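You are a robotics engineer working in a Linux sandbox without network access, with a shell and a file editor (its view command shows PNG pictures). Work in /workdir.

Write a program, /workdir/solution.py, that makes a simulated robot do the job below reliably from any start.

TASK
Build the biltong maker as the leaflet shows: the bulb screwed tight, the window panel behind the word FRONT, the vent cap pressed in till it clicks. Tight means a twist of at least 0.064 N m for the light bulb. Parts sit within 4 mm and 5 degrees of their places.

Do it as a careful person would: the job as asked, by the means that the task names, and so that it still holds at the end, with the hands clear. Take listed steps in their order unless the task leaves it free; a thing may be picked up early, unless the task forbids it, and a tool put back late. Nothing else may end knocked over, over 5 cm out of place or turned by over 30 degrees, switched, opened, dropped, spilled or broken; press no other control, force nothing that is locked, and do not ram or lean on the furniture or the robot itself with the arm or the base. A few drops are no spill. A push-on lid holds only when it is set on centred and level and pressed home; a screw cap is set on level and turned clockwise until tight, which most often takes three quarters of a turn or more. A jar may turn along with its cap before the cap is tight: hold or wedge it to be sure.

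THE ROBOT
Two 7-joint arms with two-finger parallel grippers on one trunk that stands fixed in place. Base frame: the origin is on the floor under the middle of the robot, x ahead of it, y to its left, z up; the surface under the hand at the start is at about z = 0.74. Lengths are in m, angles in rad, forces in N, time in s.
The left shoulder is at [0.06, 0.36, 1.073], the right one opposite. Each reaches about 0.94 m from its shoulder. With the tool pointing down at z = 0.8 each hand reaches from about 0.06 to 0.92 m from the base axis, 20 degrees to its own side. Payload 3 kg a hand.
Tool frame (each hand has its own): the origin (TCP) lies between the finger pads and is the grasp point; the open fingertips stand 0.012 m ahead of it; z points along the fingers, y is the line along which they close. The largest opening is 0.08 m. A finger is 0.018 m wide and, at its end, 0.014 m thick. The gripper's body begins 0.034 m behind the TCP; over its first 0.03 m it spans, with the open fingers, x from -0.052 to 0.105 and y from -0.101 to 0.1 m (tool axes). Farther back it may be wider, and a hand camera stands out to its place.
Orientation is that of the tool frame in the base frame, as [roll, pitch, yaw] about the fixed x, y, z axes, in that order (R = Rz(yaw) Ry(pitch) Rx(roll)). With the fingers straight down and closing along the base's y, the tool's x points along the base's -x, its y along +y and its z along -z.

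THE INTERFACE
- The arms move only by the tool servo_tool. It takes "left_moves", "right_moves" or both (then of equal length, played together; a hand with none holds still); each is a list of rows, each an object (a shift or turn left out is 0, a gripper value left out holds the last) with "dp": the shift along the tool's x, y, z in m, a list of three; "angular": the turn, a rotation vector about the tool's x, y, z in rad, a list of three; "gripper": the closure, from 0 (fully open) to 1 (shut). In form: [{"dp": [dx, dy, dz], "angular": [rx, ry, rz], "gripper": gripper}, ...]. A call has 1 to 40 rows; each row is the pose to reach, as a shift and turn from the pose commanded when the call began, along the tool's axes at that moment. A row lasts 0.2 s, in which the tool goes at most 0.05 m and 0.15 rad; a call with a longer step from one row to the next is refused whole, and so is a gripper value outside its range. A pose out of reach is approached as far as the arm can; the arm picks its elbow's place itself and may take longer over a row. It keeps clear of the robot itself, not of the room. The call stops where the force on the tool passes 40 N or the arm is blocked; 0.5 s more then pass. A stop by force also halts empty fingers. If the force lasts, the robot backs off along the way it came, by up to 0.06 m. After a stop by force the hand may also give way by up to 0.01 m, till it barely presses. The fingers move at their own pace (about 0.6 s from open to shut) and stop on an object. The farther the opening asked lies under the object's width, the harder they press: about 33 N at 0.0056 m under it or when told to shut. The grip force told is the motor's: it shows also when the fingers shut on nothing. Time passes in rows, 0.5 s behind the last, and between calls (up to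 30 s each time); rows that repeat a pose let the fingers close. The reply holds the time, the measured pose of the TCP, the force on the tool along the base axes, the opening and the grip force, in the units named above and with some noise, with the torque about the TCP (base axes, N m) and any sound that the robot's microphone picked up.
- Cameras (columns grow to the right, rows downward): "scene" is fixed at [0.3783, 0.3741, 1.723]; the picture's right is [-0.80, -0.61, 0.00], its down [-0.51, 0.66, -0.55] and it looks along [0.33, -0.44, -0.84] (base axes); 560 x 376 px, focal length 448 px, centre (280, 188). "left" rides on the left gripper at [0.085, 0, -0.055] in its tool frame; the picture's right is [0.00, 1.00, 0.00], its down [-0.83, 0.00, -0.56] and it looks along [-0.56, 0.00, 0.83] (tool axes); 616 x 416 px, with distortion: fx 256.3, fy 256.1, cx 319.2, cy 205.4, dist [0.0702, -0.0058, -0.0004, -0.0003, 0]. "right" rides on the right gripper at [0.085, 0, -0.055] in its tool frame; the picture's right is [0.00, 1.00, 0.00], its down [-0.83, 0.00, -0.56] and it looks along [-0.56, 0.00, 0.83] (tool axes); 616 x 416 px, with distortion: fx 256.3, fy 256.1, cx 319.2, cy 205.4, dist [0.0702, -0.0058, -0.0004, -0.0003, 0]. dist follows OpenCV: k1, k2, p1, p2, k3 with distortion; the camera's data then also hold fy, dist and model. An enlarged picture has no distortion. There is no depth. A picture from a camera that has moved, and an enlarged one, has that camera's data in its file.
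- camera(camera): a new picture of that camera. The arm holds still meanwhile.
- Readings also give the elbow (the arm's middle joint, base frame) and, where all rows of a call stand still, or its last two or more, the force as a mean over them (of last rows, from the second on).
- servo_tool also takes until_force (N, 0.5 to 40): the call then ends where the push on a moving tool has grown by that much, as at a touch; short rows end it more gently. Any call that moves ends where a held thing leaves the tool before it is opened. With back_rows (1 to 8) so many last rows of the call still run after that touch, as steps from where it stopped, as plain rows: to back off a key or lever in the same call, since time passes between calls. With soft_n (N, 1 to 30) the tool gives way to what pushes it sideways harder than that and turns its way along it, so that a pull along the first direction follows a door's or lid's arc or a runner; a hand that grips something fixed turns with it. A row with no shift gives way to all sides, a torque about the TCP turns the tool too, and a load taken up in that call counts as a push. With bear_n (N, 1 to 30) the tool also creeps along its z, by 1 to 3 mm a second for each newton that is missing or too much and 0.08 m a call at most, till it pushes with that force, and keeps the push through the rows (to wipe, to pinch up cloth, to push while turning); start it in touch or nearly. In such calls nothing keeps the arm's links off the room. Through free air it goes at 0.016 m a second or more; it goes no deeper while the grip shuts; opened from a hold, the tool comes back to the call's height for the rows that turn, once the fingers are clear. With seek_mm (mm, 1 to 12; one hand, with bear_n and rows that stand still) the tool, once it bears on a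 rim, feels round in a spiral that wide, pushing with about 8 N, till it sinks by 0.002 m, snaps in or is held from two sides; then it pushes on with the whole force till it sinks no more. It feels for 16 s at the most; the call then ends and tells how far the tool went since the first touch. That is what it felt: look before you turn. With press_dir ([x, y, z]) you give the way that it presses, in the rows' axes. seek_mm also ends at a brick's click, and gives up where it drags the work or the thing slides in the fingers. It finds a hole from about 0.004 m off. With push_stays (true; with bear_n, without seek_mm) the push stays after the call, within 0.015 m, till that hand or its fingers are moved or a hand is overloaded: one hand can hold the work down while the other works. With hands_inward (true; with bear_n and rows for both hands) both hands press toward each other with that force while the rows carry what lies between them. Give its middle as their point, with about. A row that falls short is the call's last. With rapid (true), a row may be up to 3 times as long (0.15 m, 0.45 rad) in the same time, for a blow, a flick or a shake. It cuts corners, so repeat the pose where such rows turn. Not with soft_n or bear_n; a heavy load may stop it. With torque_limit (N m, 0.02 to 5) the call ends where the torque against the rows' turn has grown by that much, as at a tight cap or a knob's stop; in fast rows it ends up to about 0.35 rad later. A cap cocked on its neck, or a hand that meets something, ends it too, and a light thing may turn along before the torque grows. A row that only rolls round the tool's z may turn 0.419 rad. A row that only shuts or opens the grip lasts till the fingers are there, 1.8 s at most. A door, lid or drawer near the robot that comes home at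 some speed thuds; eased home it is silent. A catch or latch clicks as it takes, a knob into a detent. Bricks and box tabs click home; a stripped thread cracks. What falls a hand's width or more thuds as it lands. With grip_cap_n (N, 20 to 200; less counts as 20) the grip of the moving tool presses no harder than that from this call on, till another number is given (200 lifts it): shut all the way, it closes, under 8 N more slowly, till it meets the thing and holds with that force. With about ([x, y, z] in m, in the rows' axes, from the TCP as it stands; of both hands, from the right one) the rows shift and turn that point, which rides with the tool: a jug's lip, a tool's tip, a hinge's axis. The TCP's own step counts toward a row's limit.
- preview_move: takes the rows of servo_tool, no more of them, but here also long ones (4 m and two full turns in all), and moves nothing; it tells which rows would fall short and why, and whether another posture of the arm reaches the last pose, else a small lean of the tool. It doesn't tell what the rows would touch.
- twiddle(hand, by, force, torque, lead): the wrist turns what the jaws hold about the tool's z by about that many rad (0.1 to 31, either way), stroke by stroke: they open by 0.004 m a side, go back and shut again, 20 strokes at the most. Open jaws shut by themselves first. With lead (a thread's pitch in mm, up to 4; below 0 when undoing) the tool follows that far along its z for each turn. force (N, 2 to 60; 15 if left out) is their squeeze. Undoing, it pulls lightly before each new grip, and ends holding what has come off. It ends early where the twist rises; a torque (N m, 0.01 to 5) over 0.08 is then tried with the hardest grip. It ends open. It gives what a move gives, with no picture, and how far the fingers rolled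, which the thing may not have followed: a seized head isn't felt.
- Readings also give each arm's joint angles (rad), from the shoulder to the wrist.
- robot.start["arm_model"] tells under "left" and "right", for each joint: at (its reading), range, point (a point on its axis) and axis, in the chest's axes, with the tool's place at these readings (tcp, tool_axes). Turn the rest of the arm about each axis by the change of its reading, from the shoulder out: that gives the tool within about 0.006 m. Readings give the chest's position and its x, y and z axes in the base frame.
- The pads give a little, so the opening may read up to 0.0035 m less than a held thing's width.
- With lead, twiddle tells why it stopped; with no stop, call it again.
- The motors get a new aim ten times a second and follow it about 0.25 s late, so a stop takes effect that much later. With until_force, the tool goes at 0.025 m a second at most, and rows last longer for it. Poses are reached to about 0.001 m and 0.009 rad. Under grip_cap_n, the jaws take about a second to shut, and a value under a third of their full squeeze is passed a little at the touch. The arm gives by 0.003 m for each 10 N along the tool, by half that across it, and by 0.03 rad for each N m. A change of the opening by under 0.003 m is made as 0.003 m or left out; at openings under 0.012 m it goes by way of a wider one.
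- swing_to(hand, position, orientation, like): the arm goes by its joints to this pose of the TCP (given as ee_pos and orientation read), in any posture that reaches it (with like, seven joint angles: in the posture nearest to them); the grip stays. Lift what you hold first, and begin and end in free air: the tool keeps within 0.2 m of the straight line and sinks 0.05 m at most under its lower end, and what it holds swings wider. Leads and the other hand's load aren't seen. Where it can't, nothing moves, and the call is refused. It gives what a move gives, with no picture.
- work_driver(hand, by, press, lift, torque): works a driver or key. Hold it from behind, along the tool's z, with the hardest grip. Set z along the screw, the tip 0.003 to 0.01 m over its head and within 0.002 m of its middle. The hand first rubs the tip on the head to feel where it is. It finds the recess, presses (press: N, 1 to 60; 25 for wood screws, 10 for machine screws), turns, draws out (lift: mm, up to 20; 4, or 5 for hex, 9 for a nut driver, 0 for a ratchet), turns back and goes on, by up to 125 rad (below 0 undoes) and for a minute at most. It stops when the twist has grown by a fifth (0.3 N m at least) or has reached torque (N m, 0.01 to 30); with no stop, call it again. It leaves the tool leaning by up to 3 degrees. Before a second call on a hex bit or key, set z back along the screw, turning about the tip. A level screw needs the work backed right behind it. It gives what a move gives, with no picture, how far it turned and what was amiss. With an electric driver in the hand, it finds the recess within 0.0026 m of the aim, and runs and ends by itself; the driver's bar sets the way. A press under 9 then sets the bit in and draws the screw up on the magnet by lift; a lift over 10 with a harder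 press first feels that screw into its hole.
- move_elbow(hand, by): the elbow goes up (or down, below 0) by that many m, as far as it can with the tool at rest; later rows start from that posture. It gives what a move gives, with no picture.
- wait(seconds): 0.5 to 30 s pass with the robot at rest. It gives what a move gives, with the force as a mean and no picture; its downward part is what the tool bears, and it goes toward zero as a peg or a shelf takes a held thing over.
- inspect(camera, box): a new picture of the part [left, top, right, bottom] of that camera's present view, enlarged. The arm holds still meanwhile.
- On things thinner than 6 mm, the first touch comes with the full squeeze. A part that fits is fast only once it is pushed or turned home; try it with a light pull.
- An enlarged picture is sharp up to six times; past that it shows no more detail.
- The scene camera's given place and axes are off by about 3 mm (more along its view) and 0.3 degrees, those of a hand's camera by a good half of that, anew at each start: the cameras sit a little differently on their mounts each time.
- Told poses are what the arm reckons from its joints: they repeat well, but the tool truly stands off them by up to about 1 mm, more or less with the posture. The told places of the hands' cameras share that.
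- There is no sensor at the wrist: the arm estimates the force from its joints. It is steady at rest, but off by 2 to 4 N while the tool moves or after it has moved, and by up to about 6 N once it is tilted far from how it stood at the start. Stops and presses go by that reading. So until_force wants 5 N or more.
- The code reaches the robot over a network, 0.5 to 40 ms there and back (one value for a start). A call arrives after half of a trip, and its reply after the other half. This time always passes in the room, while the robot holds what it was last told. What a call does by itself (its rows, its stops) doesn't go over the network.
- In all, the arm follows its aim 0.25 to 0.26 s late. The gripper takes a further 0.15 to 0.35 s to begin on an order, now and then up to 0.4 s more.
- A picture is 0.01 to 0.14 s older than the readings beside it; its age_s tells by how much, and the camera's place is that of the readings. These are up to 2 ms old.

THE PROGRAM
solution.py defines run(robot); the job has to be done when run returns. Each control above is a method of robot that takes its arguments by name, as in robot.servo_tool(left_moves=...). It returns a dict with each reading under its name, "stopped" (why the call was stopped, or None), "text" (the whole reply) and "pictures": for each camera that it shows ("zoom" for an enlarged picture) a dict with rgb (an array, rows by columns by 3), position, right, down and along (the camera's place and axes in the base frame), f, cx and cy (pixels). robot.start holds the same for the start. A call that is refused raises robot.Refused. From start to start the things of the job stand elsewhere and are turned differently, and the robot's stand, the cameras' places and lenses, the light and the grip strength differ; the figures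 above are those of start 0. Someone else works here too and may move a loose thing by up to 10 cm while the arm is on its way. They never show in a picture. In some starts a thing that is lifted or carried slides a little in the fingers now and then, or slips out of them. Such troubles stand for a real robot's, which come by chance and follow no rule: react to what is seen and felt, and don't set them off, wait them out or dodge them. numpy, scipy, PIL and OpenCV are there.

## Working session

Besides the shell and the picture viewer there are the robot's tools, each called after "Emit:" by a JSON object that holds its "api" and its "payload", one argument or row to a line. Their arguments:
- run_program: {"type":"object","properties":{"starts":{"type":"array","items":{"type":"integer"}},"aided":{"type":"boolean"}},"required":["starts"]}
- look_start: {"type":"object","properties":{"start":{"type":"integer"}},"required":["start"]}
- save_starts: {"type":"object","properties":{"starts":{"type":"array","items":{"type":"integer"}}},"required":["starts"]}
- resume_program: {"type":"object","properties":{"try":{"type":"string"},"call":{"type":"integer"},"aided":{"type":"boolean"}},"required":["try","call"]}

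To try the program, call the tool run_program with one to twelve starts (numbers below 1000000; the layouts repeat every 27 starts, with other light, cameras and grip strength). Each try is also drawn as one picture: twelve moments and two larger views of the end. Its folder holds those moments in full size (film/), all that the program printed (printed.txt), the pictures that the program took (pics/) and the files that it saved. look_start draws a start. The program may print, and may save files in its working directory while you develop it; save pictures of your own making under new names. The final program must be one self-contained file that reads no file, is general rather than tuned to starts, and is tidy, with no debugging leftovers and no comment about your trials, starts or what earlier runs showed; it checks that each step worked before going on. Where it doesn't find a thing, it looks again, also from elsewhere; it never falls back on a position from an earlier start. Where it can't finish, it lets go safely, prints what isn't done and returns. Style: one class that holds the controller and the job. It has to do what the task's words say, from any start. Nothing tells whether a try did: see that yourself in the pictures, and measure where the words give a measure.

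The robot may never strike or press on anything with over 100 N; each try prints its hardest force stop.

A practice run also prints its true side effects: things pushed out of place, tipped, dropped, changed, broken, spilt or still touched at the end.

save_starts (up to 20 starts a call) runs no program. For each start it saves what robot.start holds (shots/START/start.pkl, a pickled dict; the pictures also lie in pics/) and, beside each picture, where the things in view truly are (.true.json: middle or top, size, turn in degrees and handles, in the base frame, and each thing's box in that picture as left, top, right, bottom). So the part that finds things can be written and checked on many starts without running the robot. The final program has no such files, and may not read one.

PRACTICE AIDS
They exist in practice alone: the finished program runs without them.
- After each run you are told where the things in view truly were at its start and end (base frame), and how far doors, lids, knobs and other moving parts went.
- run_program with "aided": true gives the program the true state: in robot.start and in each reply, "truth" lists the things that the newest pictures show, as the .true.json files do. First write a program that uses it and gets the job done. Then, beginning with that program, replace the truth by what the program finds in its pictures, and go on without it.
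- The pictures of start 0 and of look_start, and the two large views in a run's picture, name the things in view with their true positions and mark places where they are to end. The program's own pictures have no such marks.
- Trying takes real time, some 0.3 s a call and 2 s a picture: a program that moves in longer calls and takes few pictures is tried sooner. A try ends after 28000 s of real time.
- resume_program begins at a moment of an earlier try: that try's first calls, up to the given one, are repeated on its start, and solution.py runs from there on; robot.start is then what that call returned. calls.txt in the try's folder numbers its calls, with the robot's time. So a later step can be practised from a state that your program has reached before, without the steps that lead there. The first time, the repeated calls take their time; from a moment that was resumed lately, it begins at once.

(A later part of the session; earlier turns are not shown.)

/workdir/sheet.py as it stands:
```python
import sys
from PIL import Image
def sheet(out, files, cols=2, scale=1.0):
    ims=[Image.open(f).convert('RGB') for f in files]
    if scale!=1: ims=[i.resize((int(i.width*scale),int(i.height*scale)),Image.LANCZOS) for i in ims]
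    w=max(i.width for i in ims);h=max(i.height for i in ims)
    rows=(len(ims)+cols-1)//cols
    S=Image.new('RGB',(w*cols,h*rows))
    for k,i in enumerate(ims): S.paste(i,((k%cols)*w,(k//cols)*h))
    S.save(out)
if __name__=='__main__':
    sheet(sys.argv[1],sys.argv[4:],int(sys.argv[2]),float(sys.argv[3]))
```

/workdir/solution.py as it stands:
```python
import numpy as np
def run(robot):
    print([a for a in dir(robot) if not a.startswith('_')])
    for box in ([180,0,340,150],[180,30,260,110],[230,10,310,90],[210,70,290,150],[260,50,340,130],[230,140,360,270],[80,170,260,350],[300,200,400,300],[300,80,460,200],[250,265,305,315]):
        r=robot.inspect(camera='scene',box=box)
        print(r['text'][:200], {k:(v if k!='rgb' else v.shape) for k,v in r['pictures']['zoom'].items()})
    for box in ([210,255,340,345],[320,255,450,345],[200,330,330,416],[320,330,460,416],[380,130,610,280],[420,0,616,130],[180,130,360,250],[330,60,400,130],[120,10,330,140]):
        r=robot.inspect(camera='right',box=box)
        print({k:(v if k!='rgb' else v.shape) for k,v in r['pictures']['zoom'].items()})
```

```bash
cd /workdir; cat > devlib.py <<'E'
import numpy as np, pickle, os
from scipy.spatial.transform import Rotation as Ro
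def T_(p,R):
    T=np.eye(4);T[:3,:3]=R;T[:3,3]=p;return T
def rz(a): return Ro.from_euler('z',a).as_matrix()
def ry(a): return Ro.from_euler('y',a).as_matrix()
def rx(a): return Ro.from_euler('x',a).as_matrix()
DOWN=np.diag([-1.,1,-1])
D=np.radians
def ori(yaw=0,tilt=0,roll=0):
    "yaw about vertical (deg); tilt>0 points the fingers forward (away from the camera side)"
    return rz(D(yaw))@ry(-D(tilt))@rx(D(roll))@DOWN
class Dev:
    def __init__(s,robot):
        s.r=robot;s.last=robot.start;s.n=0
    def call(s,name,**k):
        r=getattr(s.r,name)(**k)
        if 'left_ee_pos' in r: s.last=r
        return r
    def pose(s,h):
        return T_(s.last[h+'_ee_pos'],Ro.from_euler('xyz',s.last[h+'_orientation']).as_matrix())
    def rows(s,h,T,v=0.04,w=0.13,grip=None,hold=0):
        A=s.pose(h);d=np.linalg.inv(A)@T
        rv=Ro.from_matrix(d[:3,:3]).as_rotvec()
        n=int(max(1,np.ceil(np.linalg.norm(d[:3,3])/v),np.ceil(np.linalg.norm(rv)/w)))
        rows=[{'dp':(d[:3,3]*k/n).tolist(),'angular':(rv*k/n).tolist()} for k in list(range(1,n+1))+[n]*hold]
        if grip is not None:
            for r in rows: r['gripper']=grip
        return rows
    def go(s,h,p,R=None,v=0.04,w=0.13,grip=None,hold=0,quiet=False,**k):
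        T=T_(p,s.pose(h)[:3,:3] if R is None else R)
        while True:
            rows=s.rows(h,T,v,w,grip,hold)
            r=s.call('servo_tool',**{h+'_moves':rows[:40]},**k)
            if len(rows)<=40 or r['stopped']: break
        e=np.linalg.inv(T)@s.pose(h)
        if not quiet: print('go',h,np.round(p,4),'err',np.round((s.pose(h)[:3,3]-T[:3,3])*1e3,1),np.round(np.degrees(Ro.from_matrix(e[:3,:3]).as_rotvec()),1),'F',r[h+'_contact_force'],'M',r[h+'_wrist_torque'],'w',r[h+'_width'],r['stopped'],s.extra(r))
        return r
    def extra(s,r):
        return [l for l in r['text'].split('\n') if not l.startswith(('t:','left_','right_','chest'))]
    def grip(s,h,width,**k):
        r=s.call('servo_tool',**{h+'_moves':[{'gripper':float(np.clip(1-width/0.08,0,1))}]*1+[{}]*2},**k)
        print('grip',h,r[h+'_width'],r[h+'_finger_force'],r[h+'_contact_force'],s.extra(r))
        return r
    def look(s,h,target,dist,az,el):
        "camera looks at target, heading az (deg), pitched el below the level"
        R=ori(az,56-el)
        along=R@np.array([-0.56,0,0.8285])
        cam=np.array(target)-dist*along
        return s.go(h,cam-R@np.array([0.085,0,-0.055]),R)
    def zoom(s,h,target,radius,name=None):
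        c=s.r.camera(camera=h)['pictures'][h]
        d=np.array(target)-c['position'];z=d@c['along']
        u=c['cx']+c['f']*(d@c['right'])/z;v=c['cy']+c['f']*(d@c['down'])/z
        H,W=c['rgb'].shape[:2]
        a=c['f']*radius/z;b=a*H/W
        box=[max(0,u-a),max(0,v-b),min(W,u+a),min(H,v+b)]
        p=s.r.inspect(camera=h,box=[int(x) for x in box])['pictures']['zoom']
        s.save(p,name)
        return p
    def save(s,p,name=None):
        from PIL import Image
        s.n+=1;name=name or f'z{s.n:03d}'
        Image.fromarray(p['rgb']).save(name+'.png');pickle.dump(p,open(name+'.pkl','wb'))
E
cat > mk.sh <<'E'
#!/bin/bash
# builds an experiment as solution.py: helper + the given script
cat /workdir/devlib.py "$1" > /workdir/solution.py
E
chmod +x mk.sh
cat > e1.py <<'E'
def run(robot):
    d=Dev(robot); print(os.getcwd())
    B=np.array([0.695,-0.12,0.78])
    d.go('left',[0.45,0.40,1.15],ori(0))
    r=d.look('right',B,0.33,0,80); print(r['pictures'].keys(), r.keys())
    d.zoom('right',B,0.16,'base_top')
    for i,(a,b) in enumerate([(-1,-1),(-1,1),(1,1),(1,-1)]):
        d.zoom('right',B+[a*0.05,b*0.085,0],0.075,f'base_c{i}')
    d.zoom('right',B+[0,0,0.02],0.03,'base_sock')
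    d.look('right',B+[0,0,0.02],0.33,0,45)
    d.zoom('right',B+[0,0,0.02],0.17,'base_front')
    d.zoom('right',B+[0,0,0.01],0.035,'base_sock2')
    d.zoom('right',B+[0,0.06,0.06],0.08,'base_up2')
    d.zoom('right',B+[-0.07,0.08,-0.02],0.07,'base_f2')
    d.zoom('right',B+[-0.07,-0.08,-0.02],0.07,'base_f3')
    d.look('right',B+[0,0,0.02],0.35,80,50)
    d.zoom('right',B+[0,0,0.02],0.17,'base_side')
    d.zoom('right',B+[0,-0.06,0.07],0.08,'base_side2')
    d.zoom('right',B+[0,-0.11,-0.01],0.11,'base_side3')
    d.go('right',[0.45,-0.40,1.15],ori(0))
    H=np.array([0.79,0.195,0.86])
    d.look('left',H,0.42,-7,40)
    d.zoom('left',H,0.22,'hold_front')
    d.zoom('left',[0.76,0.22,0.97],0.06,'hold_g1')
    d.zoom('left',[0.70,0.20,0.77],0.11,'hold_f2')
    d.look('left',[0.79,0.21,0.93],0.28,-45,45)
    d.zoom('left',[0.79,0.21,0.93],0.17,'hold_l')
    d.zoom('left',[0.794,0.223,0.97],0.08,'hold_g2')
    d.go('left',[0.5,0.3,1.15],ori(0))
    d.look('left',[0.594,0.094,0.78],0.25,-30,35)
    d.zoom('left',[0.594,0.094,0.78],0.07,'bulb')
    d.go('left',[0.45,0.40,1.15],ori(0))
    d.look('right',[0.78,0.12,0.87],0.42,55,35)
    d.zoom('right',[0.78,0.12,0.87],0.22,'hold_r')
E
./mk.sh e1.py
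```

```text
(no output)
```

Emit:
{"api": "run_program", "payload": {
  "starts": [0]
}}

```text
start 0: the program ran to its end; ended at 28 s after 53 calls; force stops 0; side effects: none; picture: runs/005_start0/film.png
truly, at the start (base frame, m): back panel middle [0.799, 0.269, 0.866], turned -7.0 degrees; window panel middle [0.787, 0.166, 0.866], turned -7.0 degrees; gauze panel middle [0.794, 0.223, 0.865], turned -7.0 degrees; gauze panel middle [0.782, 0.12, 0.865], turned -7.0 degrees; drip pan middle [0.536, -0.468, 0.749], turned -83.0 degrees; hanging rod middle [0.489, -0.103, 0.76], turned -97.0 degrees; hanging rod middle [0.523, -0.107, 0.76], turned -97.0 degrees; hanging rod middle [0.558, -0.112, 0.76], turned -97.0 degrees; vented lid middle [0.708, -0.428, 0.758], turned -87.0 degrees; light bulb middle [0.594, 0.094, 0.78], turned -79.0 degrees; vent cap middle [0.551, -0.305, 0.752], turned -87.0 degrees; grooved base middle [0.695, -0.12, 0.804], turned -90.0 degrees; rod rest middle [0.523, -0.107, 0.75], turned -97.0 degrees
truly, at the end (base frame, m): back panel middle [0.799, 0.269, 0.866], turned -7.0 degrees; window panel middle [0.787, 0.166, 0.866], turned -7.0 degrees; gauze panel middle [0.794, 0.223, 0.865], turned -7.0 degrees; gauze panel middle [0.782, 0.12, 0.865], turned -7.0 degrees; drip pan middle [0.536, -0.468, 0.749], turned -83.0 degrees; hanging rod middle [0.489, -0.103, 0.76], turned -97.0 degrees; hanging rod middle [0.523, -0.107, 0.76], turned -97.0 degrees; hanging rod middle [0.558, -0.112, 0.76], turned -97.0 degrees; vented lid middle [0.708, -0.428, 0.758], turned -87.0 degrees; light bulb middle [0.594, 0.094, 0.78], turned -79.0 degrees; vent cap middle [0.551, -0.305, 0.752], turned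 -87.0 degrees; grooved base middle [0.695, -0.12, 0.804], turned -90.0 degrees; rod rest middle [0.523, -0.107, 0.75], turned -97.0 degrees; bulb stand middle [0.594, 0.094, 0.752], turned -79.0 degrees
', 'left_wrist_torque', 'left_width', 'left_finger_force', 'left_joint angles', 'left_elbow', 'right_ee_pos', 'right_orientation', 'right_contact_force', 'right_wrist_torque', 'right_width', 'right_finger_force', 'right_joint angles', 'right_elbow', "right joints allow a turn about the tool's z of", 'the left forearm leant on something, up to 18 N', 'chest position', 'chest axes', 'stops so far', 'pictures'])
go right [ 0.5554 -0.12    0.9953] err [-0.7  0.7 -0. ] [-0.  -0.  -0.2] F [-1.5, -1.6, -1.6] M [0.08, -0.31, -0.04] w 0.08 None ["right joints allow a turn about the tool's z of: [1.396, -4.189]", 'the left forearm leant on something, up to 12 N', 'stops so far: 1']
go right [ 0.6716 -0.2529  1.0221] err [ 0.2 -1.2 -0.5] [ 0. -0. -0.] F [-2.7, 0.7, 0.3] M [-0.11, -0.55, -0.1] w 0.08 None ["right joints allow a turn about the tool's z of: [3.491, -2.443]", 'the left forearm leant on something, up to 12 N', 'stops so far: 1']
go right [ 0.45 -0.4   1.15] err [0.1 0.1 0.5] [-0.  -0.1  0.2] F [-0.2, 0.4, 1.0] M [-0.07, -0.1, -0.1] w 0.08 None ["right joints allow a turn about the tool's z of: [3.142, -4.538]", 'the left forearm leant on something, up to 10 N', 'stops so far: 1']
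go left [0.5665 0.2224 1.1002] err [ 0.3  0.8 -0.1] [-0.1  0.1  0.1] F [0.4, -0.7, 0.5] M [-0.19, 0.05, 0.1] w 0.08 None ["left joints allow a turn about the tool's z of: [4.538, -1.92]", 'the left forearm leant on something, up to 7 N', 'stops so far: 1']
go left [0.7163 0.2837 1.09  ] err [-0.3 -0.9  1. ] [ 0.  -0.   0.2] F [-0.2, 0.9, 1.8] M [-0.16, 0.01, -0.04] w 0.08 None ["left joints allow a turn about the tool's z of: [2.793, -2.967]", 'stops so far: 1']
go left [0.5  0.3  1.15] err [-0.7 -0.1 -1.4] [-0.1 -0.2 -0.2] F [-0.6, -0.2, 0.0] M [-0.13, -0.08, -0.01] w 0.08 None ["left joints allow a turn about the tool's z of: [4.712, -1.92]", 'stops so far: 1']
go left [0.5023 0.1469 0.9023] err [ 0.1 -0.1  1.2] [0.2 0.1 0.1] F [1.2, 0.8, 0.9] M [-0.14, 0.12, -0.04] w 0.08 None ["left joints allow a turn about the tool's z of: [3.491, -3.142]", 'stops so far: 1']
go left [0.45 0.4  1.15] err [-1.7 -0.2 -0.7] [ 0.2 -0.4 -0.3] F [0.2, -1.1, -0.4] M [-0.05, 0.06, -0.03] w 0.08 None ["left joints allow a turn about the tool's z of: [4.538, -3.142]", 'stops so far: 1']
go right [ 0.6394 -0.0809  1.0897] err [-0.7  0.4  0.1] [-0.3  0.2  0.2] F [-1.8, -0.9, 1.3] M [-0.06, -0.23, -0.18] w 0.08 None ["right joints allow a turn about the tool's z of: [2.793, -2.967]", 'stops so far: 1']
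```

```bash
cd /workdir; ls runs/005_start0 | tr '\n' ' '; head -5 runs/005_start0/printed.txt | cut -c1-900
```

```text
base_c0.pkl base_c0.png base_c1.pkl base_c1.png base_c2.pkl base_c2.png base_c3.pkl base_c3.png base_f2.pkl base_f2.png base_f3.pkl base_f3.png base_front.pkl base_front.png base_side.pkl base_side.png base_side2.pkl base_side2.png base_side3.pkl base_side3.png base_sock.pkl base_sock.png base_sock2.pkl base_sock2.png base_top.pkl base_top.png base_up2.pkl base_up2.png bulb.pkl bulb.png calls.txt film film.png hold_f2.pkl hold_f2.png hold_front.pkl hold_front.png hold_g1.pkl hold_g1.png hold_g2.pkl hold_g2.png hold_l.pkl hold_l.png hold_r.pkl hold_r.png pics printed.txt solution.py /workdir/runs/005_start0
go left [0.45 0.4  1.15] err [ -55.9 -171.8  -10.3] [0.3 0.2 0.4] F [-0.8, -0.4, -0.5] M [-0.13, -0.13, -0.07] w 0.08 stopped in row 7 (left hand): the arm was blocked (forearm on something outside); the commanded pose is now the measured one ["left joints allow a turn about the tool's z of: [5.061, -2.793]", 'the left forearm leant on something, up to 22 N', 'stops so far: 1', 'stopped in row 7 (left hand): the arm was blocked (forearm on something outside); the commanded pose is now the measured one']
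go right [ 0.6927 -0.12    1.0201] err [-0.6  0.2  0.7] [ 0.1 -0.1  0. ] F [-0.1, -0.8, 1.8] M [0.18, -0.25, 0.05] w 0.08 None ["right joints allow a turn about the tool's z of: [1.745, -4.189]", 'the left forearm leant on something, up to 18 N', 'stops so far: 1']
dict_keys([]) dict_keys(['stopped', 'text', 't', 'left_ee_pos', 'left_orientation', 'left_contact_force', 'left_wrist_torque', 'left_width', 'left_finger_force', 'left_joint angles', 'left_elbow', 'right_ee_pos', 'right_orientation', 'right_contact_force', 'right_wrist_torque', 'right_width', 'right_finger_force', 'right_joint angles', 'right_elbow', "right joints allow a turn about the tool's z of", 'the left forearm leant on something, up to 18 N', 'chest position', 'chest axes', 'stops so far', 'pictures'])
go right [ 0.5554 -0.12    0.9953] err [-0.7  0.7 -0. ] [-0.  -0.  -0.2] F [-1.5, -1.6, -1.6] M [0.08, -0.31, -0.04] w 0.08 None ["right joints allow a turn about the tool's z of: [1.396, -4.189]", 'the left forearm leant on something, up to 12 N', 'stops so far: 1']
```

View /workdir/runs/005_start0/film.png

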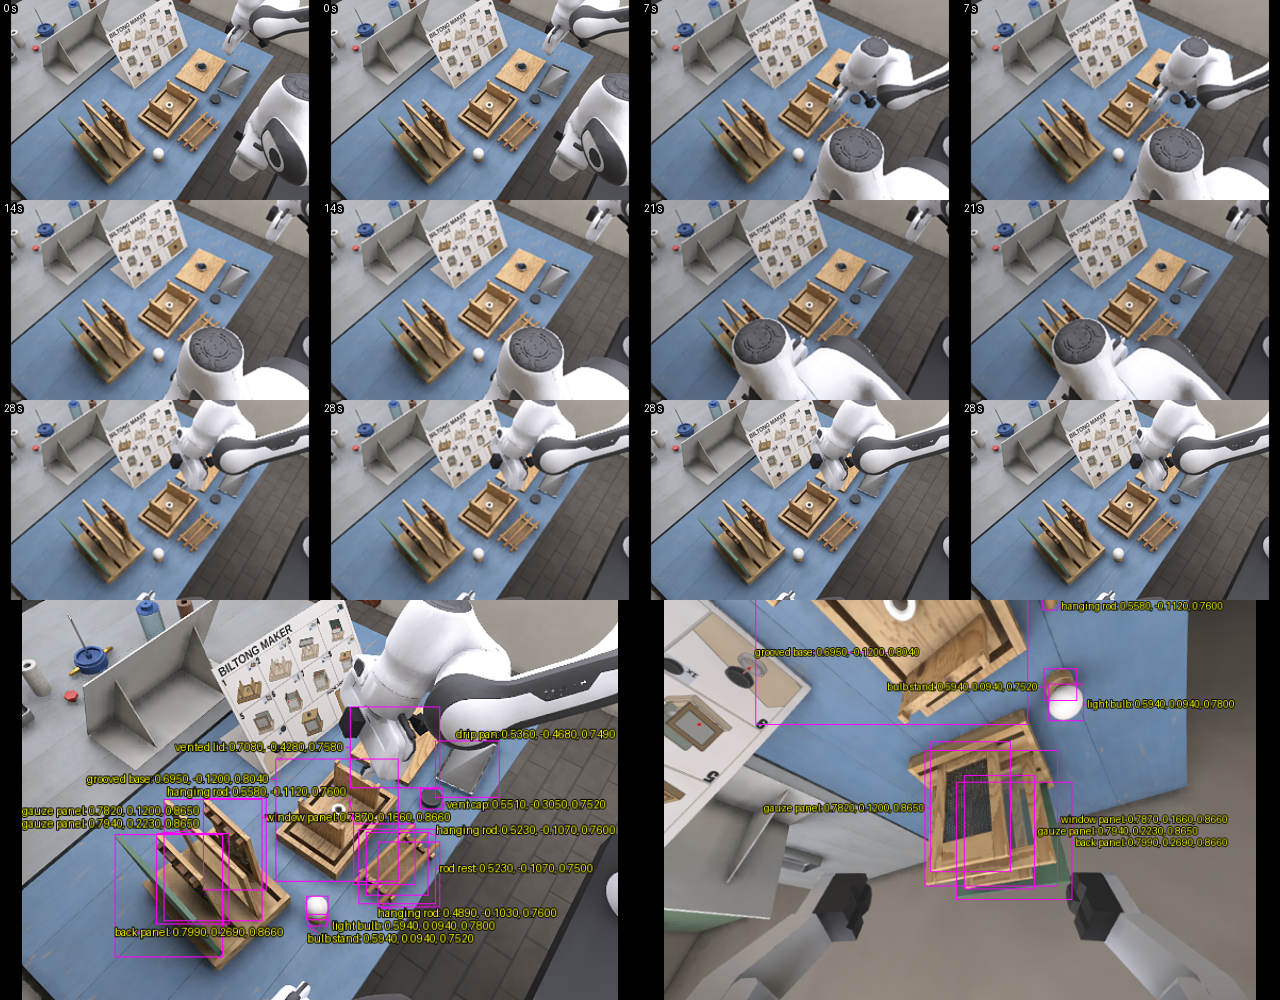

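```bash
cd /workdir; python3 sheet.py w/b.png 2 1.3 shots/0/pics/000_left.png shots/1/pics/000_left.png shots/3/pics/000_left.png shots/10/pics/000_left.png; cd runs/005_start0; python3 /workdir/sheet.py /workdir/w/a.png 2 1.3 base_top.png base_front.png base_side.png base_side3.png base_sock.png base_sock2.png
```

```text
(no output)
```

View /workdir/w/b.png

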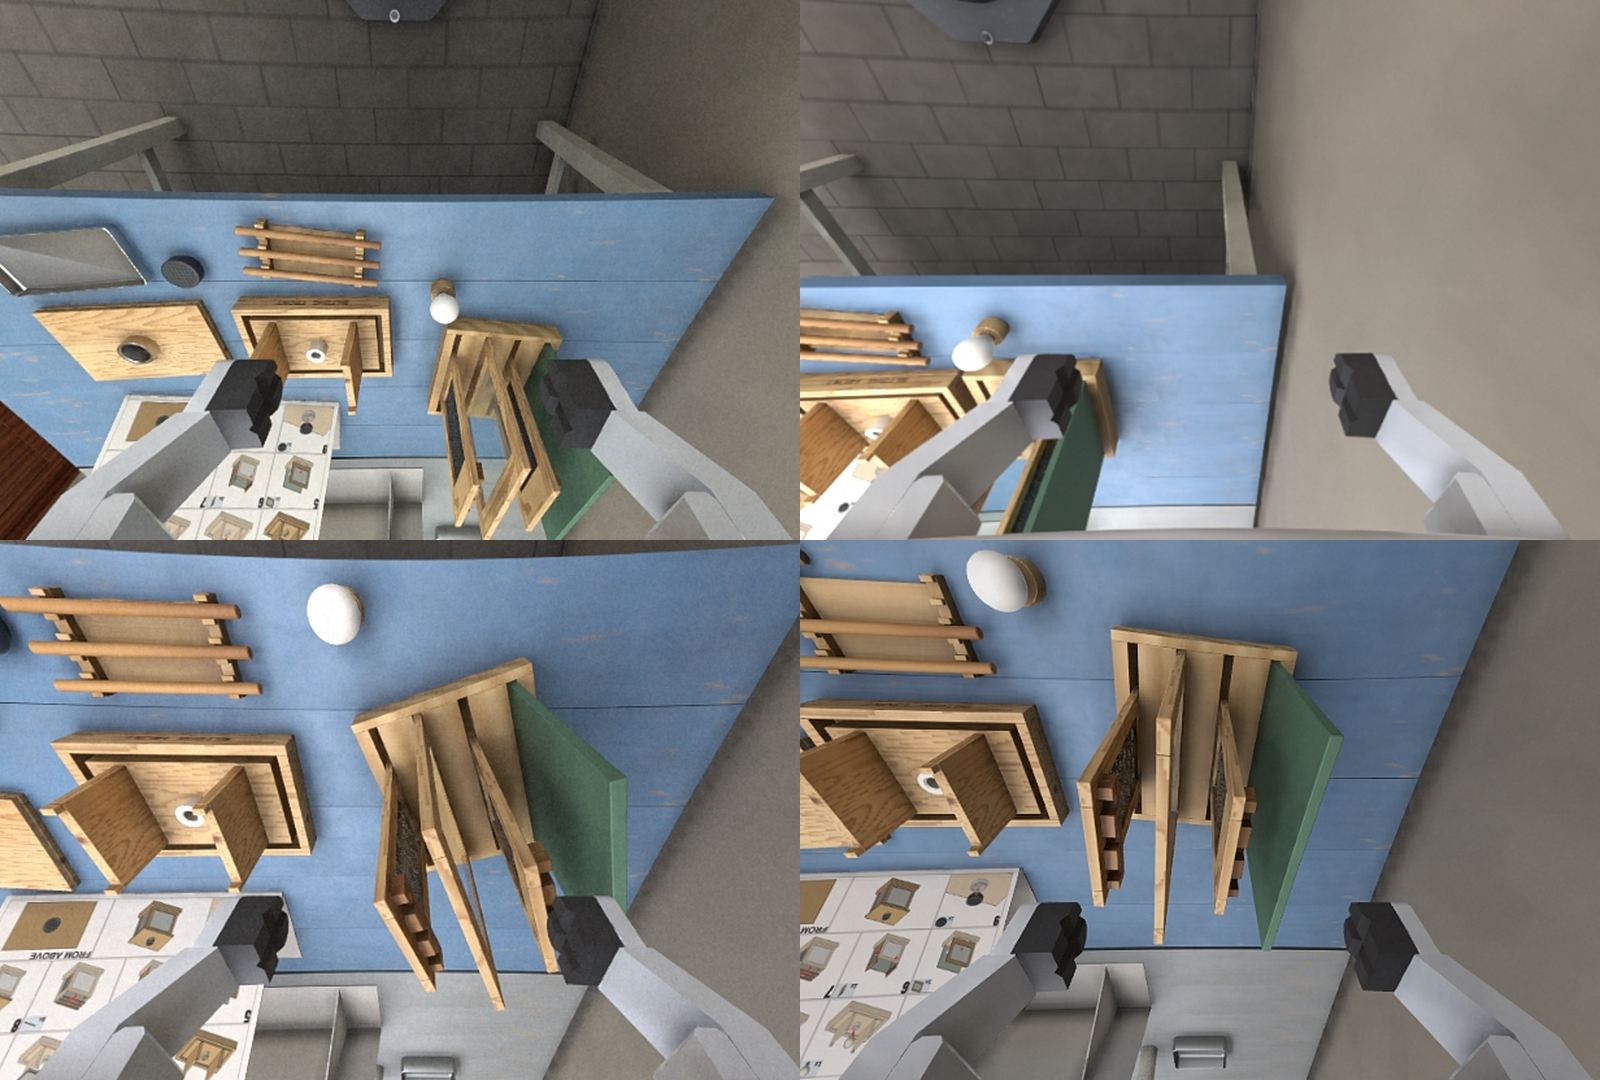

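View /workdir/w/a.png

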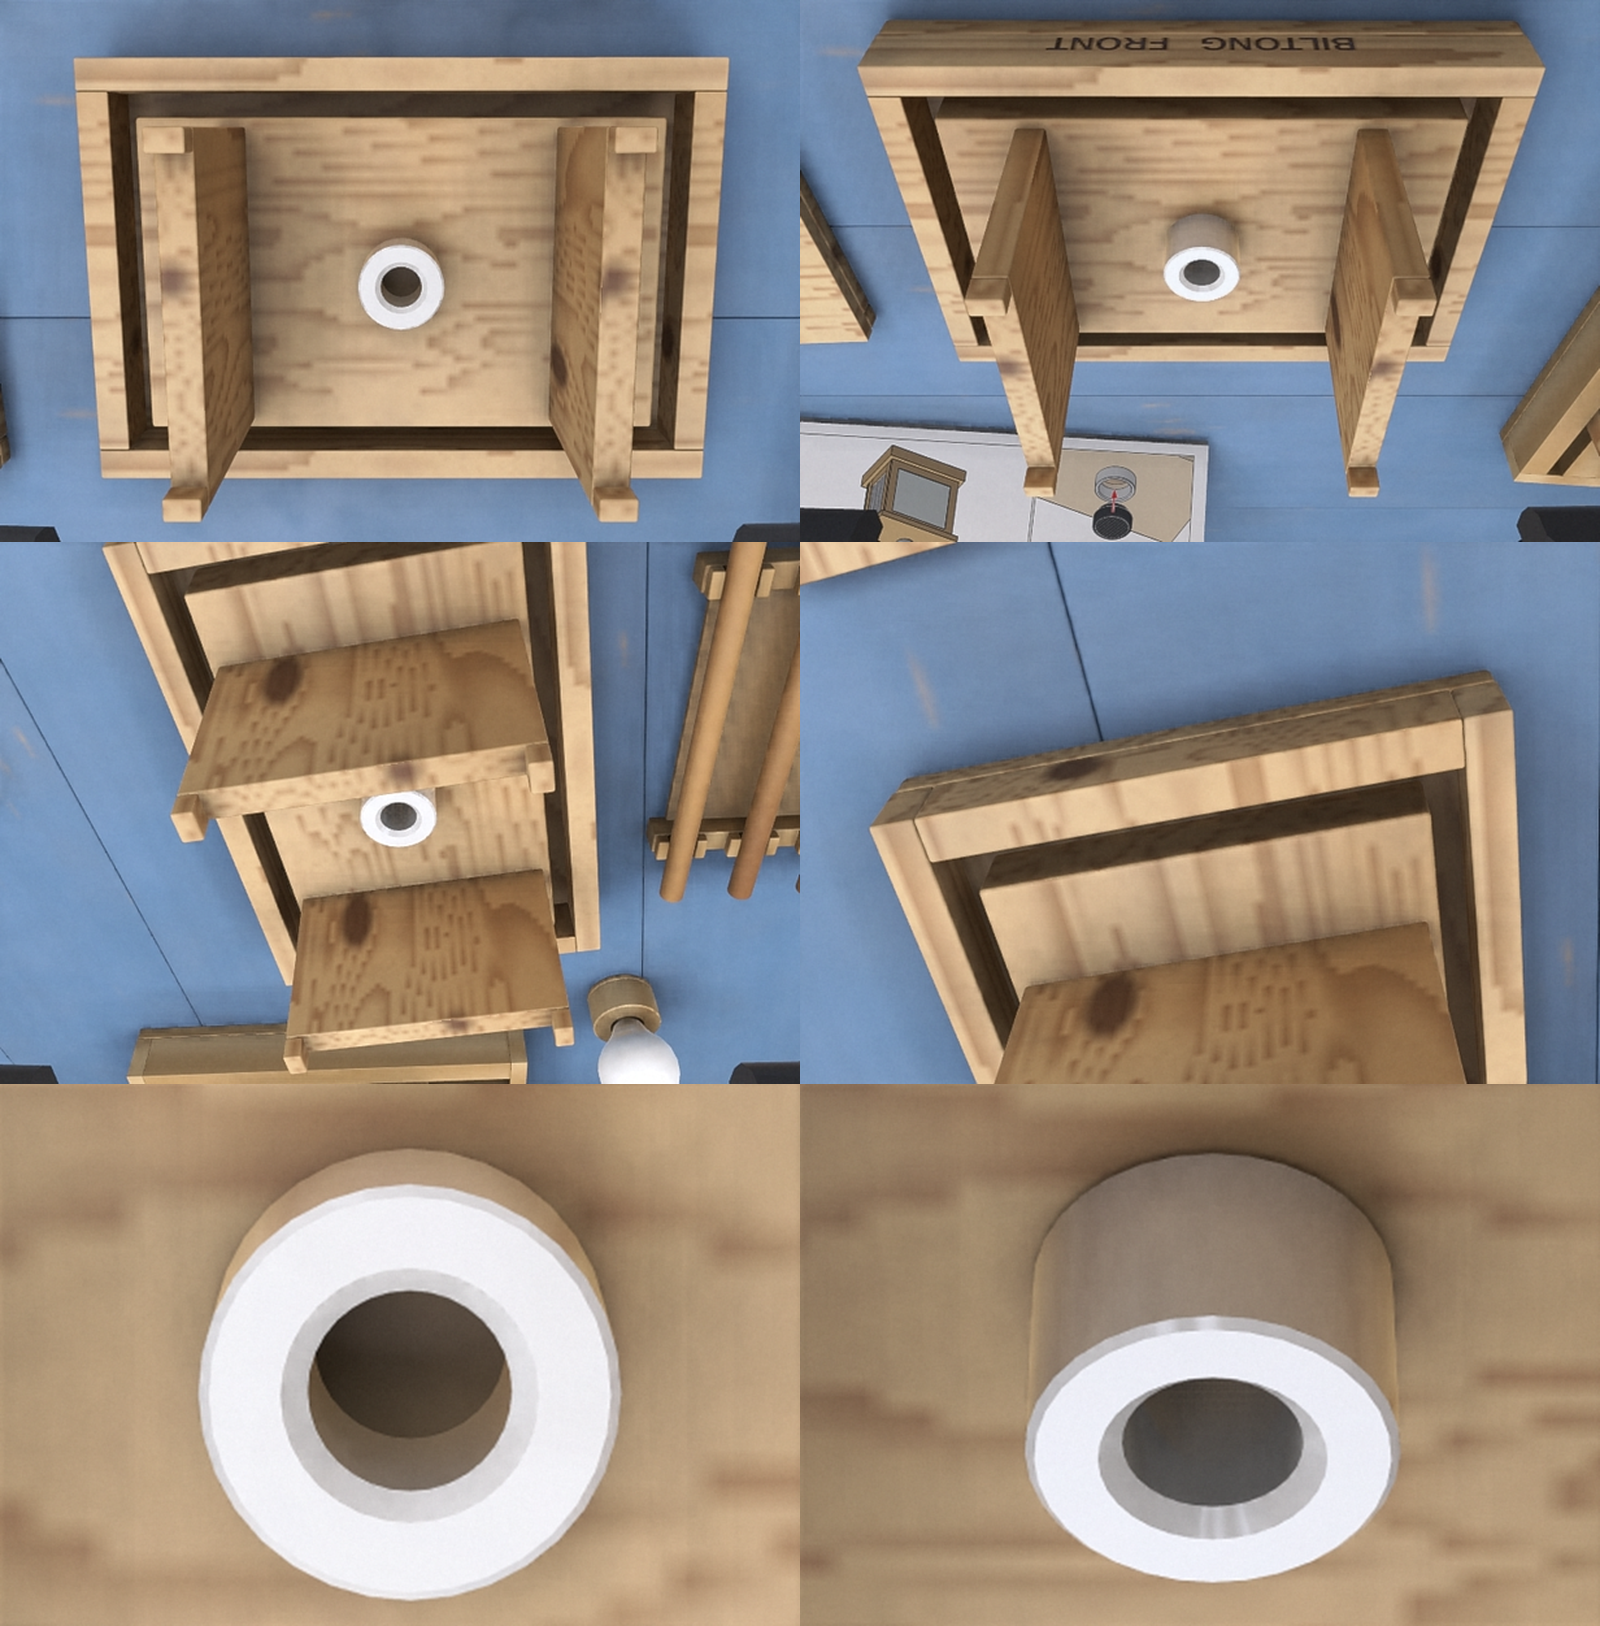

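```bash
cd /workdir; cat > geo.py <<'E'
import numpy as np,pickle,cv2
def load(p): return pickle.load(open(p,'rb'))
def ray(c,u,v):
    if 'dist' in c:
        K=np.array([[c['f'],0,c['cx']],[0,c['fy'],c['cy']],[0,0,1]])
        x,y=cv2.undistortPoints(np.array([[[u,v]]],float),K,np.array(c['dist']))[0,0]
    else: x,y=(u-c['cx'])/c['f'],(v-c['cy'])/c['f']
    d=np.array(c['right'])*x+np.array(c['down'])*y+np.array(c['along'])
    return np.array(c['position']),d/np.linalg.norm(d)
def onz(c,u,v,z):
    o,d=ray(c,u,v);return o+d*(z-o[2])/d[2]
def onplane(c,u,v,p,n):
    o,d=ray(c,u,v);return o+d*((np.array(p)-o)@n)/(d@n)
def tri(*obs):
    A=np.zeros((3,3));b=np.zeros(3)
    for c,u,v in obs:
        o,d=ray(c,u,v);P=np.eye(3)-np.outer(d,d);A+=P;b+=P@o
    x=np.linalg.solve(A,b)
    return x
E
python3 - <<'E'
from geo import *
np.set_printoptions(precision=4,suppress=True)
s=load('shots/0/start.pkl')['pictures']['left']
print('table edge',onz(s,773/1.3,198/1.3,.74),onz(s,640/1.3,410/1.3,.74),'wall foot',onz(s,597/1.3,10/1.3,0),onz(s,565/1.3,110/1.3,0))
s=load('shots/1/start.pkl')['pictures']['left']
print('table edge',onz(s,(1286-800)/1.3,285/1.3,.74),onz(s,(1258-800)/1.3,500/1.3,.74),'wall foot',onz(s,(1257-800)/1.3,10/1.3,0),onz(s,(1250-800)/1.3,200/1.3,0))
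R='runs/005_start0/'
t=load(R+'base_top.pkl');f=load(R+'base_front.pkl');sd=load(R+'base_side.pkl')
k=1.3
def P(a,b): return tri((t,a[0]/k,a[1]/k),(f,(b[0]-800)/k,b[1]/k))-[.695,-.12,.74]
print('outer',P((75,58),(859,67)),P((729,58),(1545,69)),P((701,478),(1446,360)),P((101,477),(960,360)))
print('groove out',P((108,92),(902,97)),P((696,92),(1505,98)),P((675,450),(1424,346)),P((130,450),(983,346)))
print('groove in',P((137,118),(936,119)),P((665,118),(1467,119)))
print('upright foot',P((244,128),(1047,130)),P((558,128),(1358,130)),P((255,418),(1079,324)),P((549,418),(1326,324)))
print('peg tops',P((143,127),(965,292)),P((184,127),(1006,292)),P((184,152),(1006,316)),P((617,127),(1398,292)),P((657,127),(1439,292)),P((163,521),(1026,496)),P((199,521),(1053,496)),P((199,502),(1053,482)))
print('sock',P((401,287),(1201,273)))
c=load(R+'base_sock.pkl');c2=load(R+'base_sock2.pkl')
x=tri((c,410/k,(1395-1084)/k),(c2,413/k,(1455-1084)/k));print(x)
for u in (199,209,281,308,512,539,611,621): print(u,onz(c,u/k,(1395-1084)/k,x[2])-x)
E
cd runs/005_start0; python3 /workdir/sheet.py /workdir/w/a.png 2 1.3 hold_front.png hold_g1.png hold_f2.png hold_l.png hold_g2.png hold_r.png bulb.png base_side2.png
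```

```text
table edge [0.4377 0.522  0.74  ] [0.9188 0.5263 0.74  ] wall foot [0.2035 0.5437 0.    ] [0.4444 0.5248 0.    ]
table edge [0.4855 0.6742 0.74  ] [1.1508 0.68   0.74  ] wall foot [0.1478 0.6824 0.    ] [0.6671 0.6981 0.    ]
outer [-0.0825 -0.1251  0.037 ] [-0.0829  0.1253  0.0375] [0.0882 0.1266 0.0365] [ 0.0878 -0.1254  0.0375]
groove out [-0.0697 -0.1131  0.0369] [-0.0702  0.114   0.037 ] [0.0751 0.1133 0.0381] [ 0.0754 -0.1115  0.0384]
groove in [-0.0599 -0.1025  0.0368] [-0.0603  0.1025  0.0363]
upright foot [-0.0562 -0.0605  0.0385] [-0.0564  0.0606  0.0383] [ 0.0629 -0.0611  0.0342] [0.0627 0.0619 0.0341]
peg tops [-0.0567 -0.073   0.1255] [-0.0567 -0.0609  0.1256] [-0.0499 -0.0608  0.1293] [-0.057   0.0612  0.1254] [-0.0571  0.0732  0.1254] [ 0.0612 -0.0721  0.1296] [ 0.0611 -0.0611  0.1296] [ 0.0568 -0.0614  0.1257]
sock [ 0.0025 -0.0002  0.0583]
[ 0.6976 -0.1199  0.7995]
199 [ 0.     -0.0163  0.    ]
209 [ 0.     -0.0155  0.    ]
281 [ 0.   -0.01  0.  ]
308 [ 0.    -0.008  0.   ]
512 [-0.      0.0076  0.    ]
539 [-0.      0.0096  0.    ]
611 [-0.      0.0151  0.    ]
621 [-0.      0.0159  0.    ]
```

View /workdir/w/a.png

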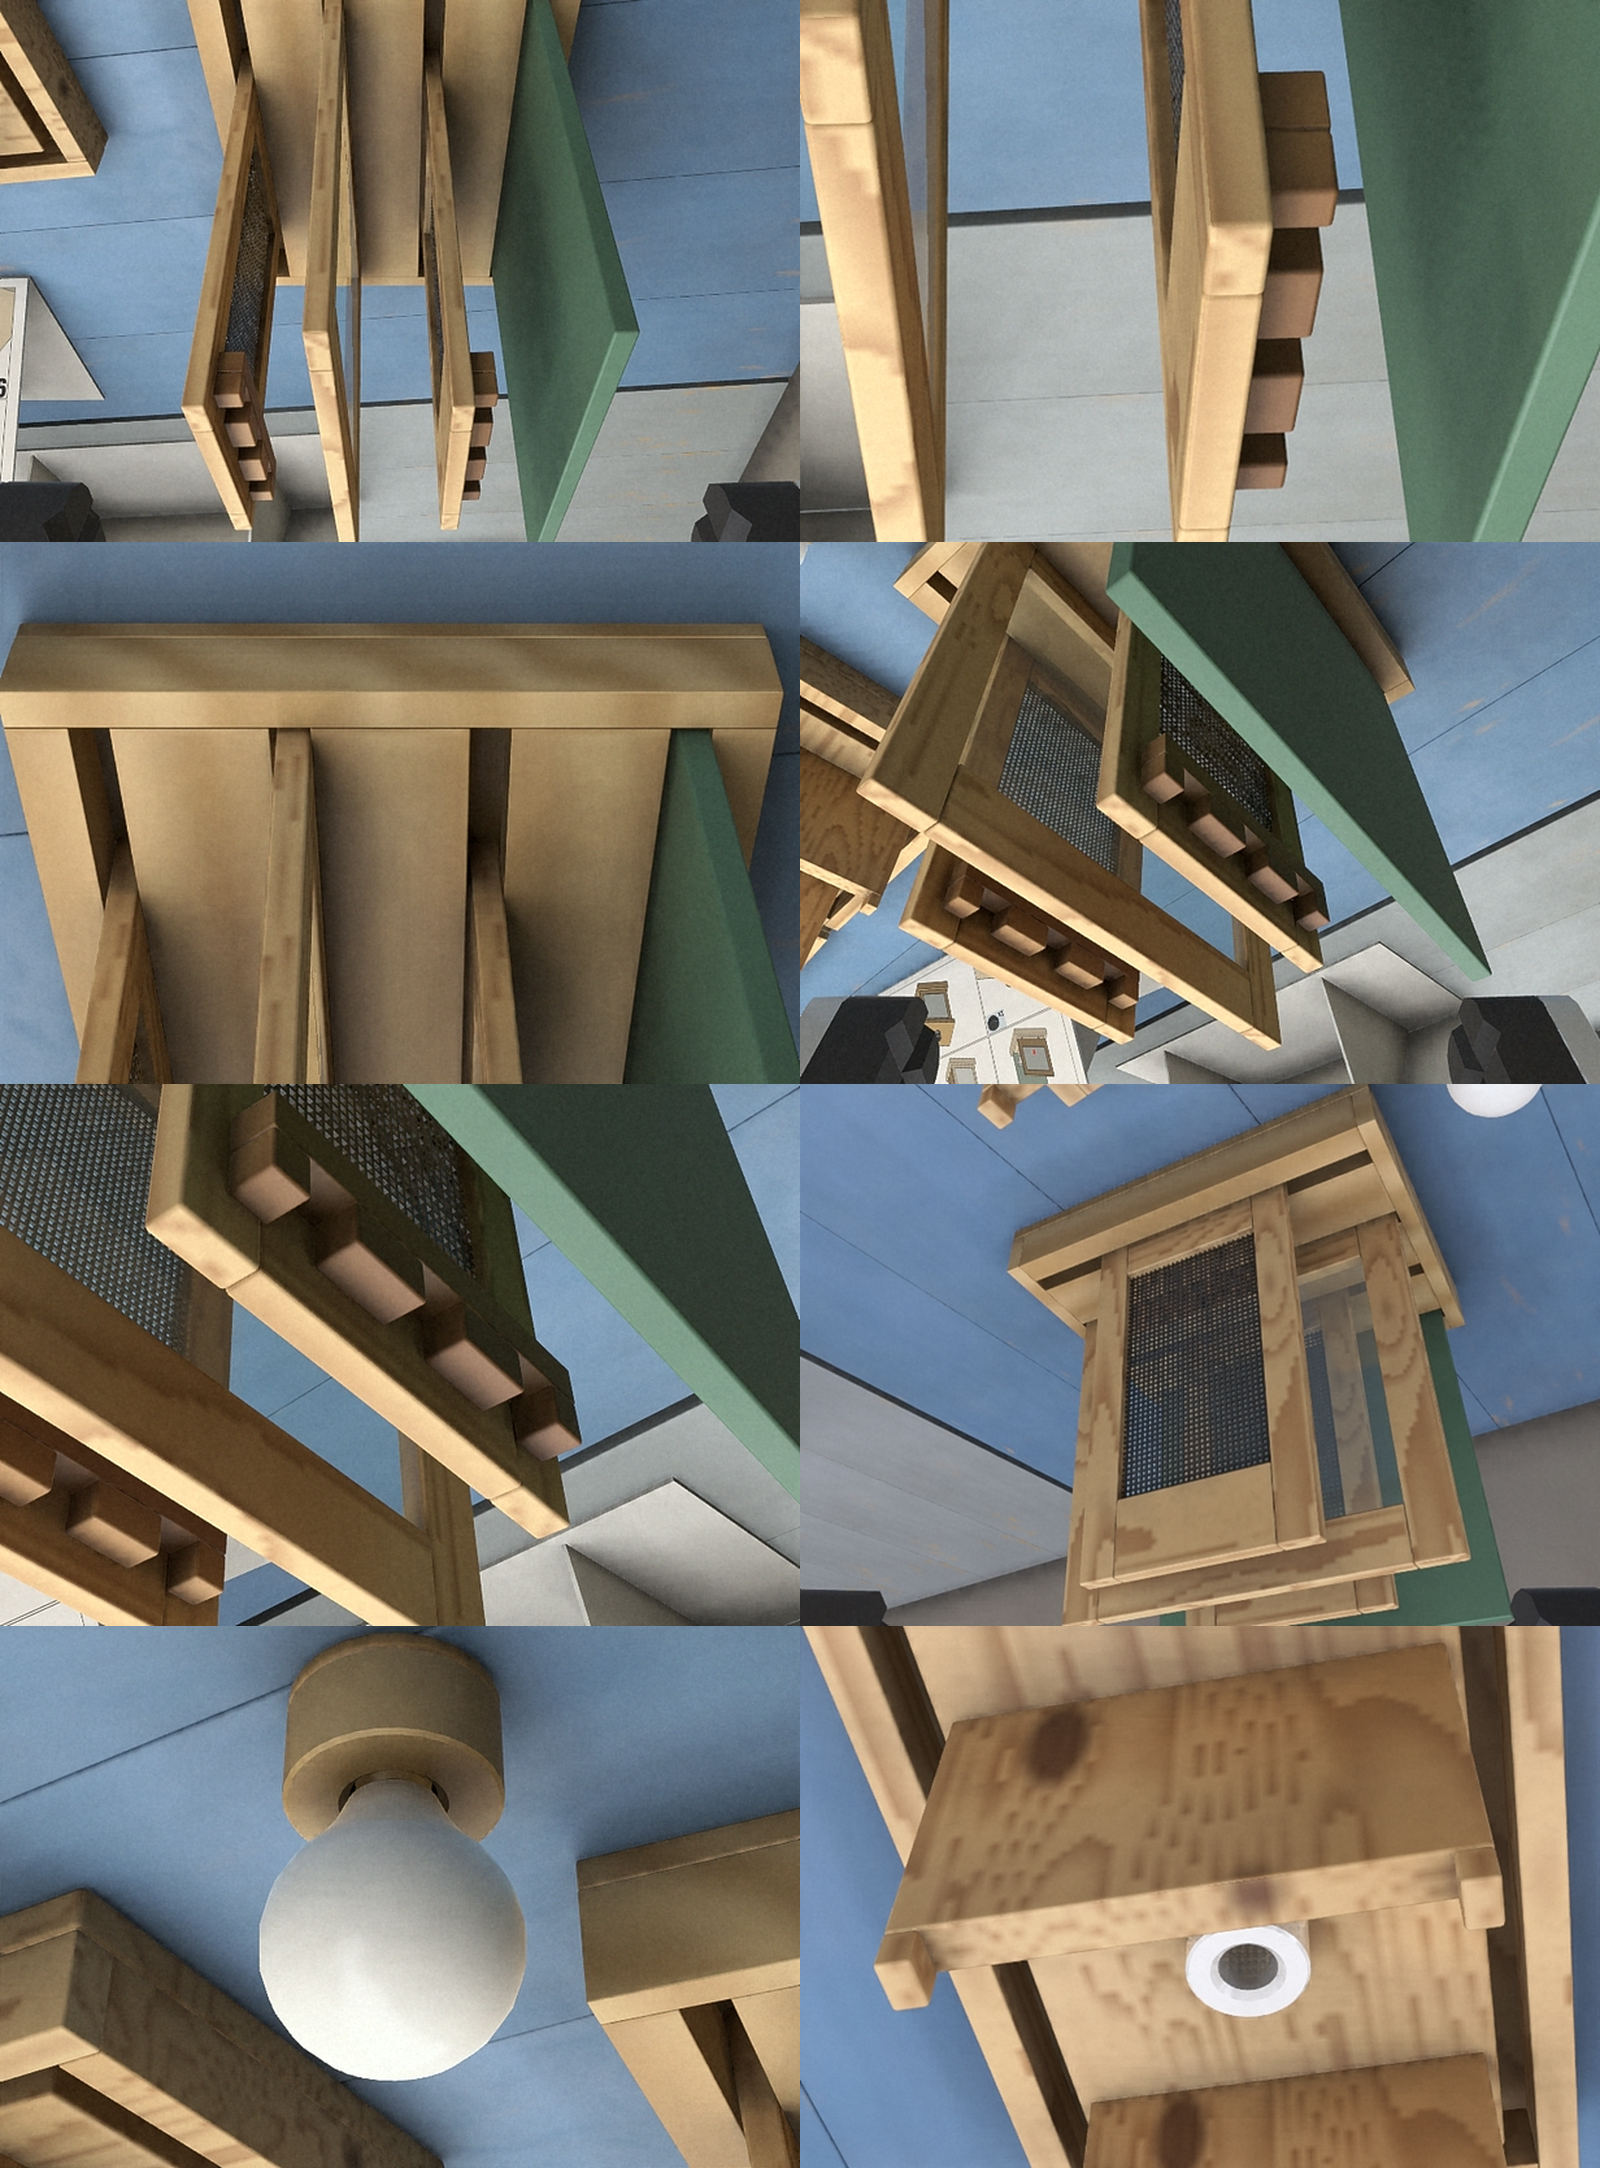

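```bash
cd /workdir; cat > e2.py <<'E'
def run(robot):
    d=Dev(robot)
    def st(h): print('   ',h,d.last[h+'_joint angles'],d.last[h+'_elbow'])
    def w(h):
        r=d.call('wait',seconds=1); print('   wait',r[h+'_contact_force'],r[h+'_wrist_torque'],d.extra(r))
    st('left')
    for y in (0.09,0.13,0.17):
        d.go('left',[0.33+(y-0.045)/3,y,1.13],ori(0));st('left')
    d.go('left',[0.5,0.17,1.13],ori(0));st('left')
    r=d.call('move_elbow',hand='left',by=0.05);st('left');print(d.extra(r))
    d.go('left',[0.55,0.17,1.13],ori(0));st('left')
    d.go('left',[0.55,0.10,1.13],ori(0));st('left')
    print(robot.preview_move(left_moves=[{'dp':[-0.4,0,0]}])['text'])
    # lid
    L=np.array([0.708,-0.428,0.776])
    d.look('right',L,0.2,0,45);st('right')
    d.zoom('right',L,0.05,'collar1')
    d.look('right',L,0.2,0,85)
    d.zoom('right',L,0.05,'collar2')
    d.go('right',L+[0,0,0.05],ori(3));st('right')
    d.go('right',L+[0,0,-0.004],ori(3),v=0.015);w('right')
    d.grip('right',0);w('right')
    d.go('right',L+[0,0,0.05],v=0.015);w('right')
    d.go('right',[0.6,-0.3,1.15],v=0.03);w('right')
    d.go('right',[0.55,-0.25,1.15],ori(3,0,50),v=0.03);w('right');st('right')
    print(d.pose('right'))
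    pickle.dump(d.pose('right'),open('lidpose.pkl','wb'))
    c=d.pose('right')[:3,3]
    d.look('left',c,0.36,-80,5);st('left')
    d.zoom('left',c,0.22,'lid_under')
    d.look('left',c,0.30,-60,0);st('left')
    d.zoom('left',c,0.22,'lid_under2')
    d.go('left',[0.55,0.10,1.13],ori(0));st('left')
    d.go('right',[0.6,-0.3,1.15],ori(3),v=0.03)
    d.go('right',L+[0,0,0.05],v=0.03)
    d.go('right',L+[0,0,-0.004],v=0.01);d.grip('right',0.08)
    d.go('right',L+[0,0,0.15])
    # cap
    C=np.array([0.551,-0.305,0.758])
    d.look('right',C,0.17,20,25)
    d.zoom('right',C,0.05,'cap1')
    d.go('right',C+[0,0,0.15],ori(0))
E
./mk.sh e2.py
```

```text
(no output)
```

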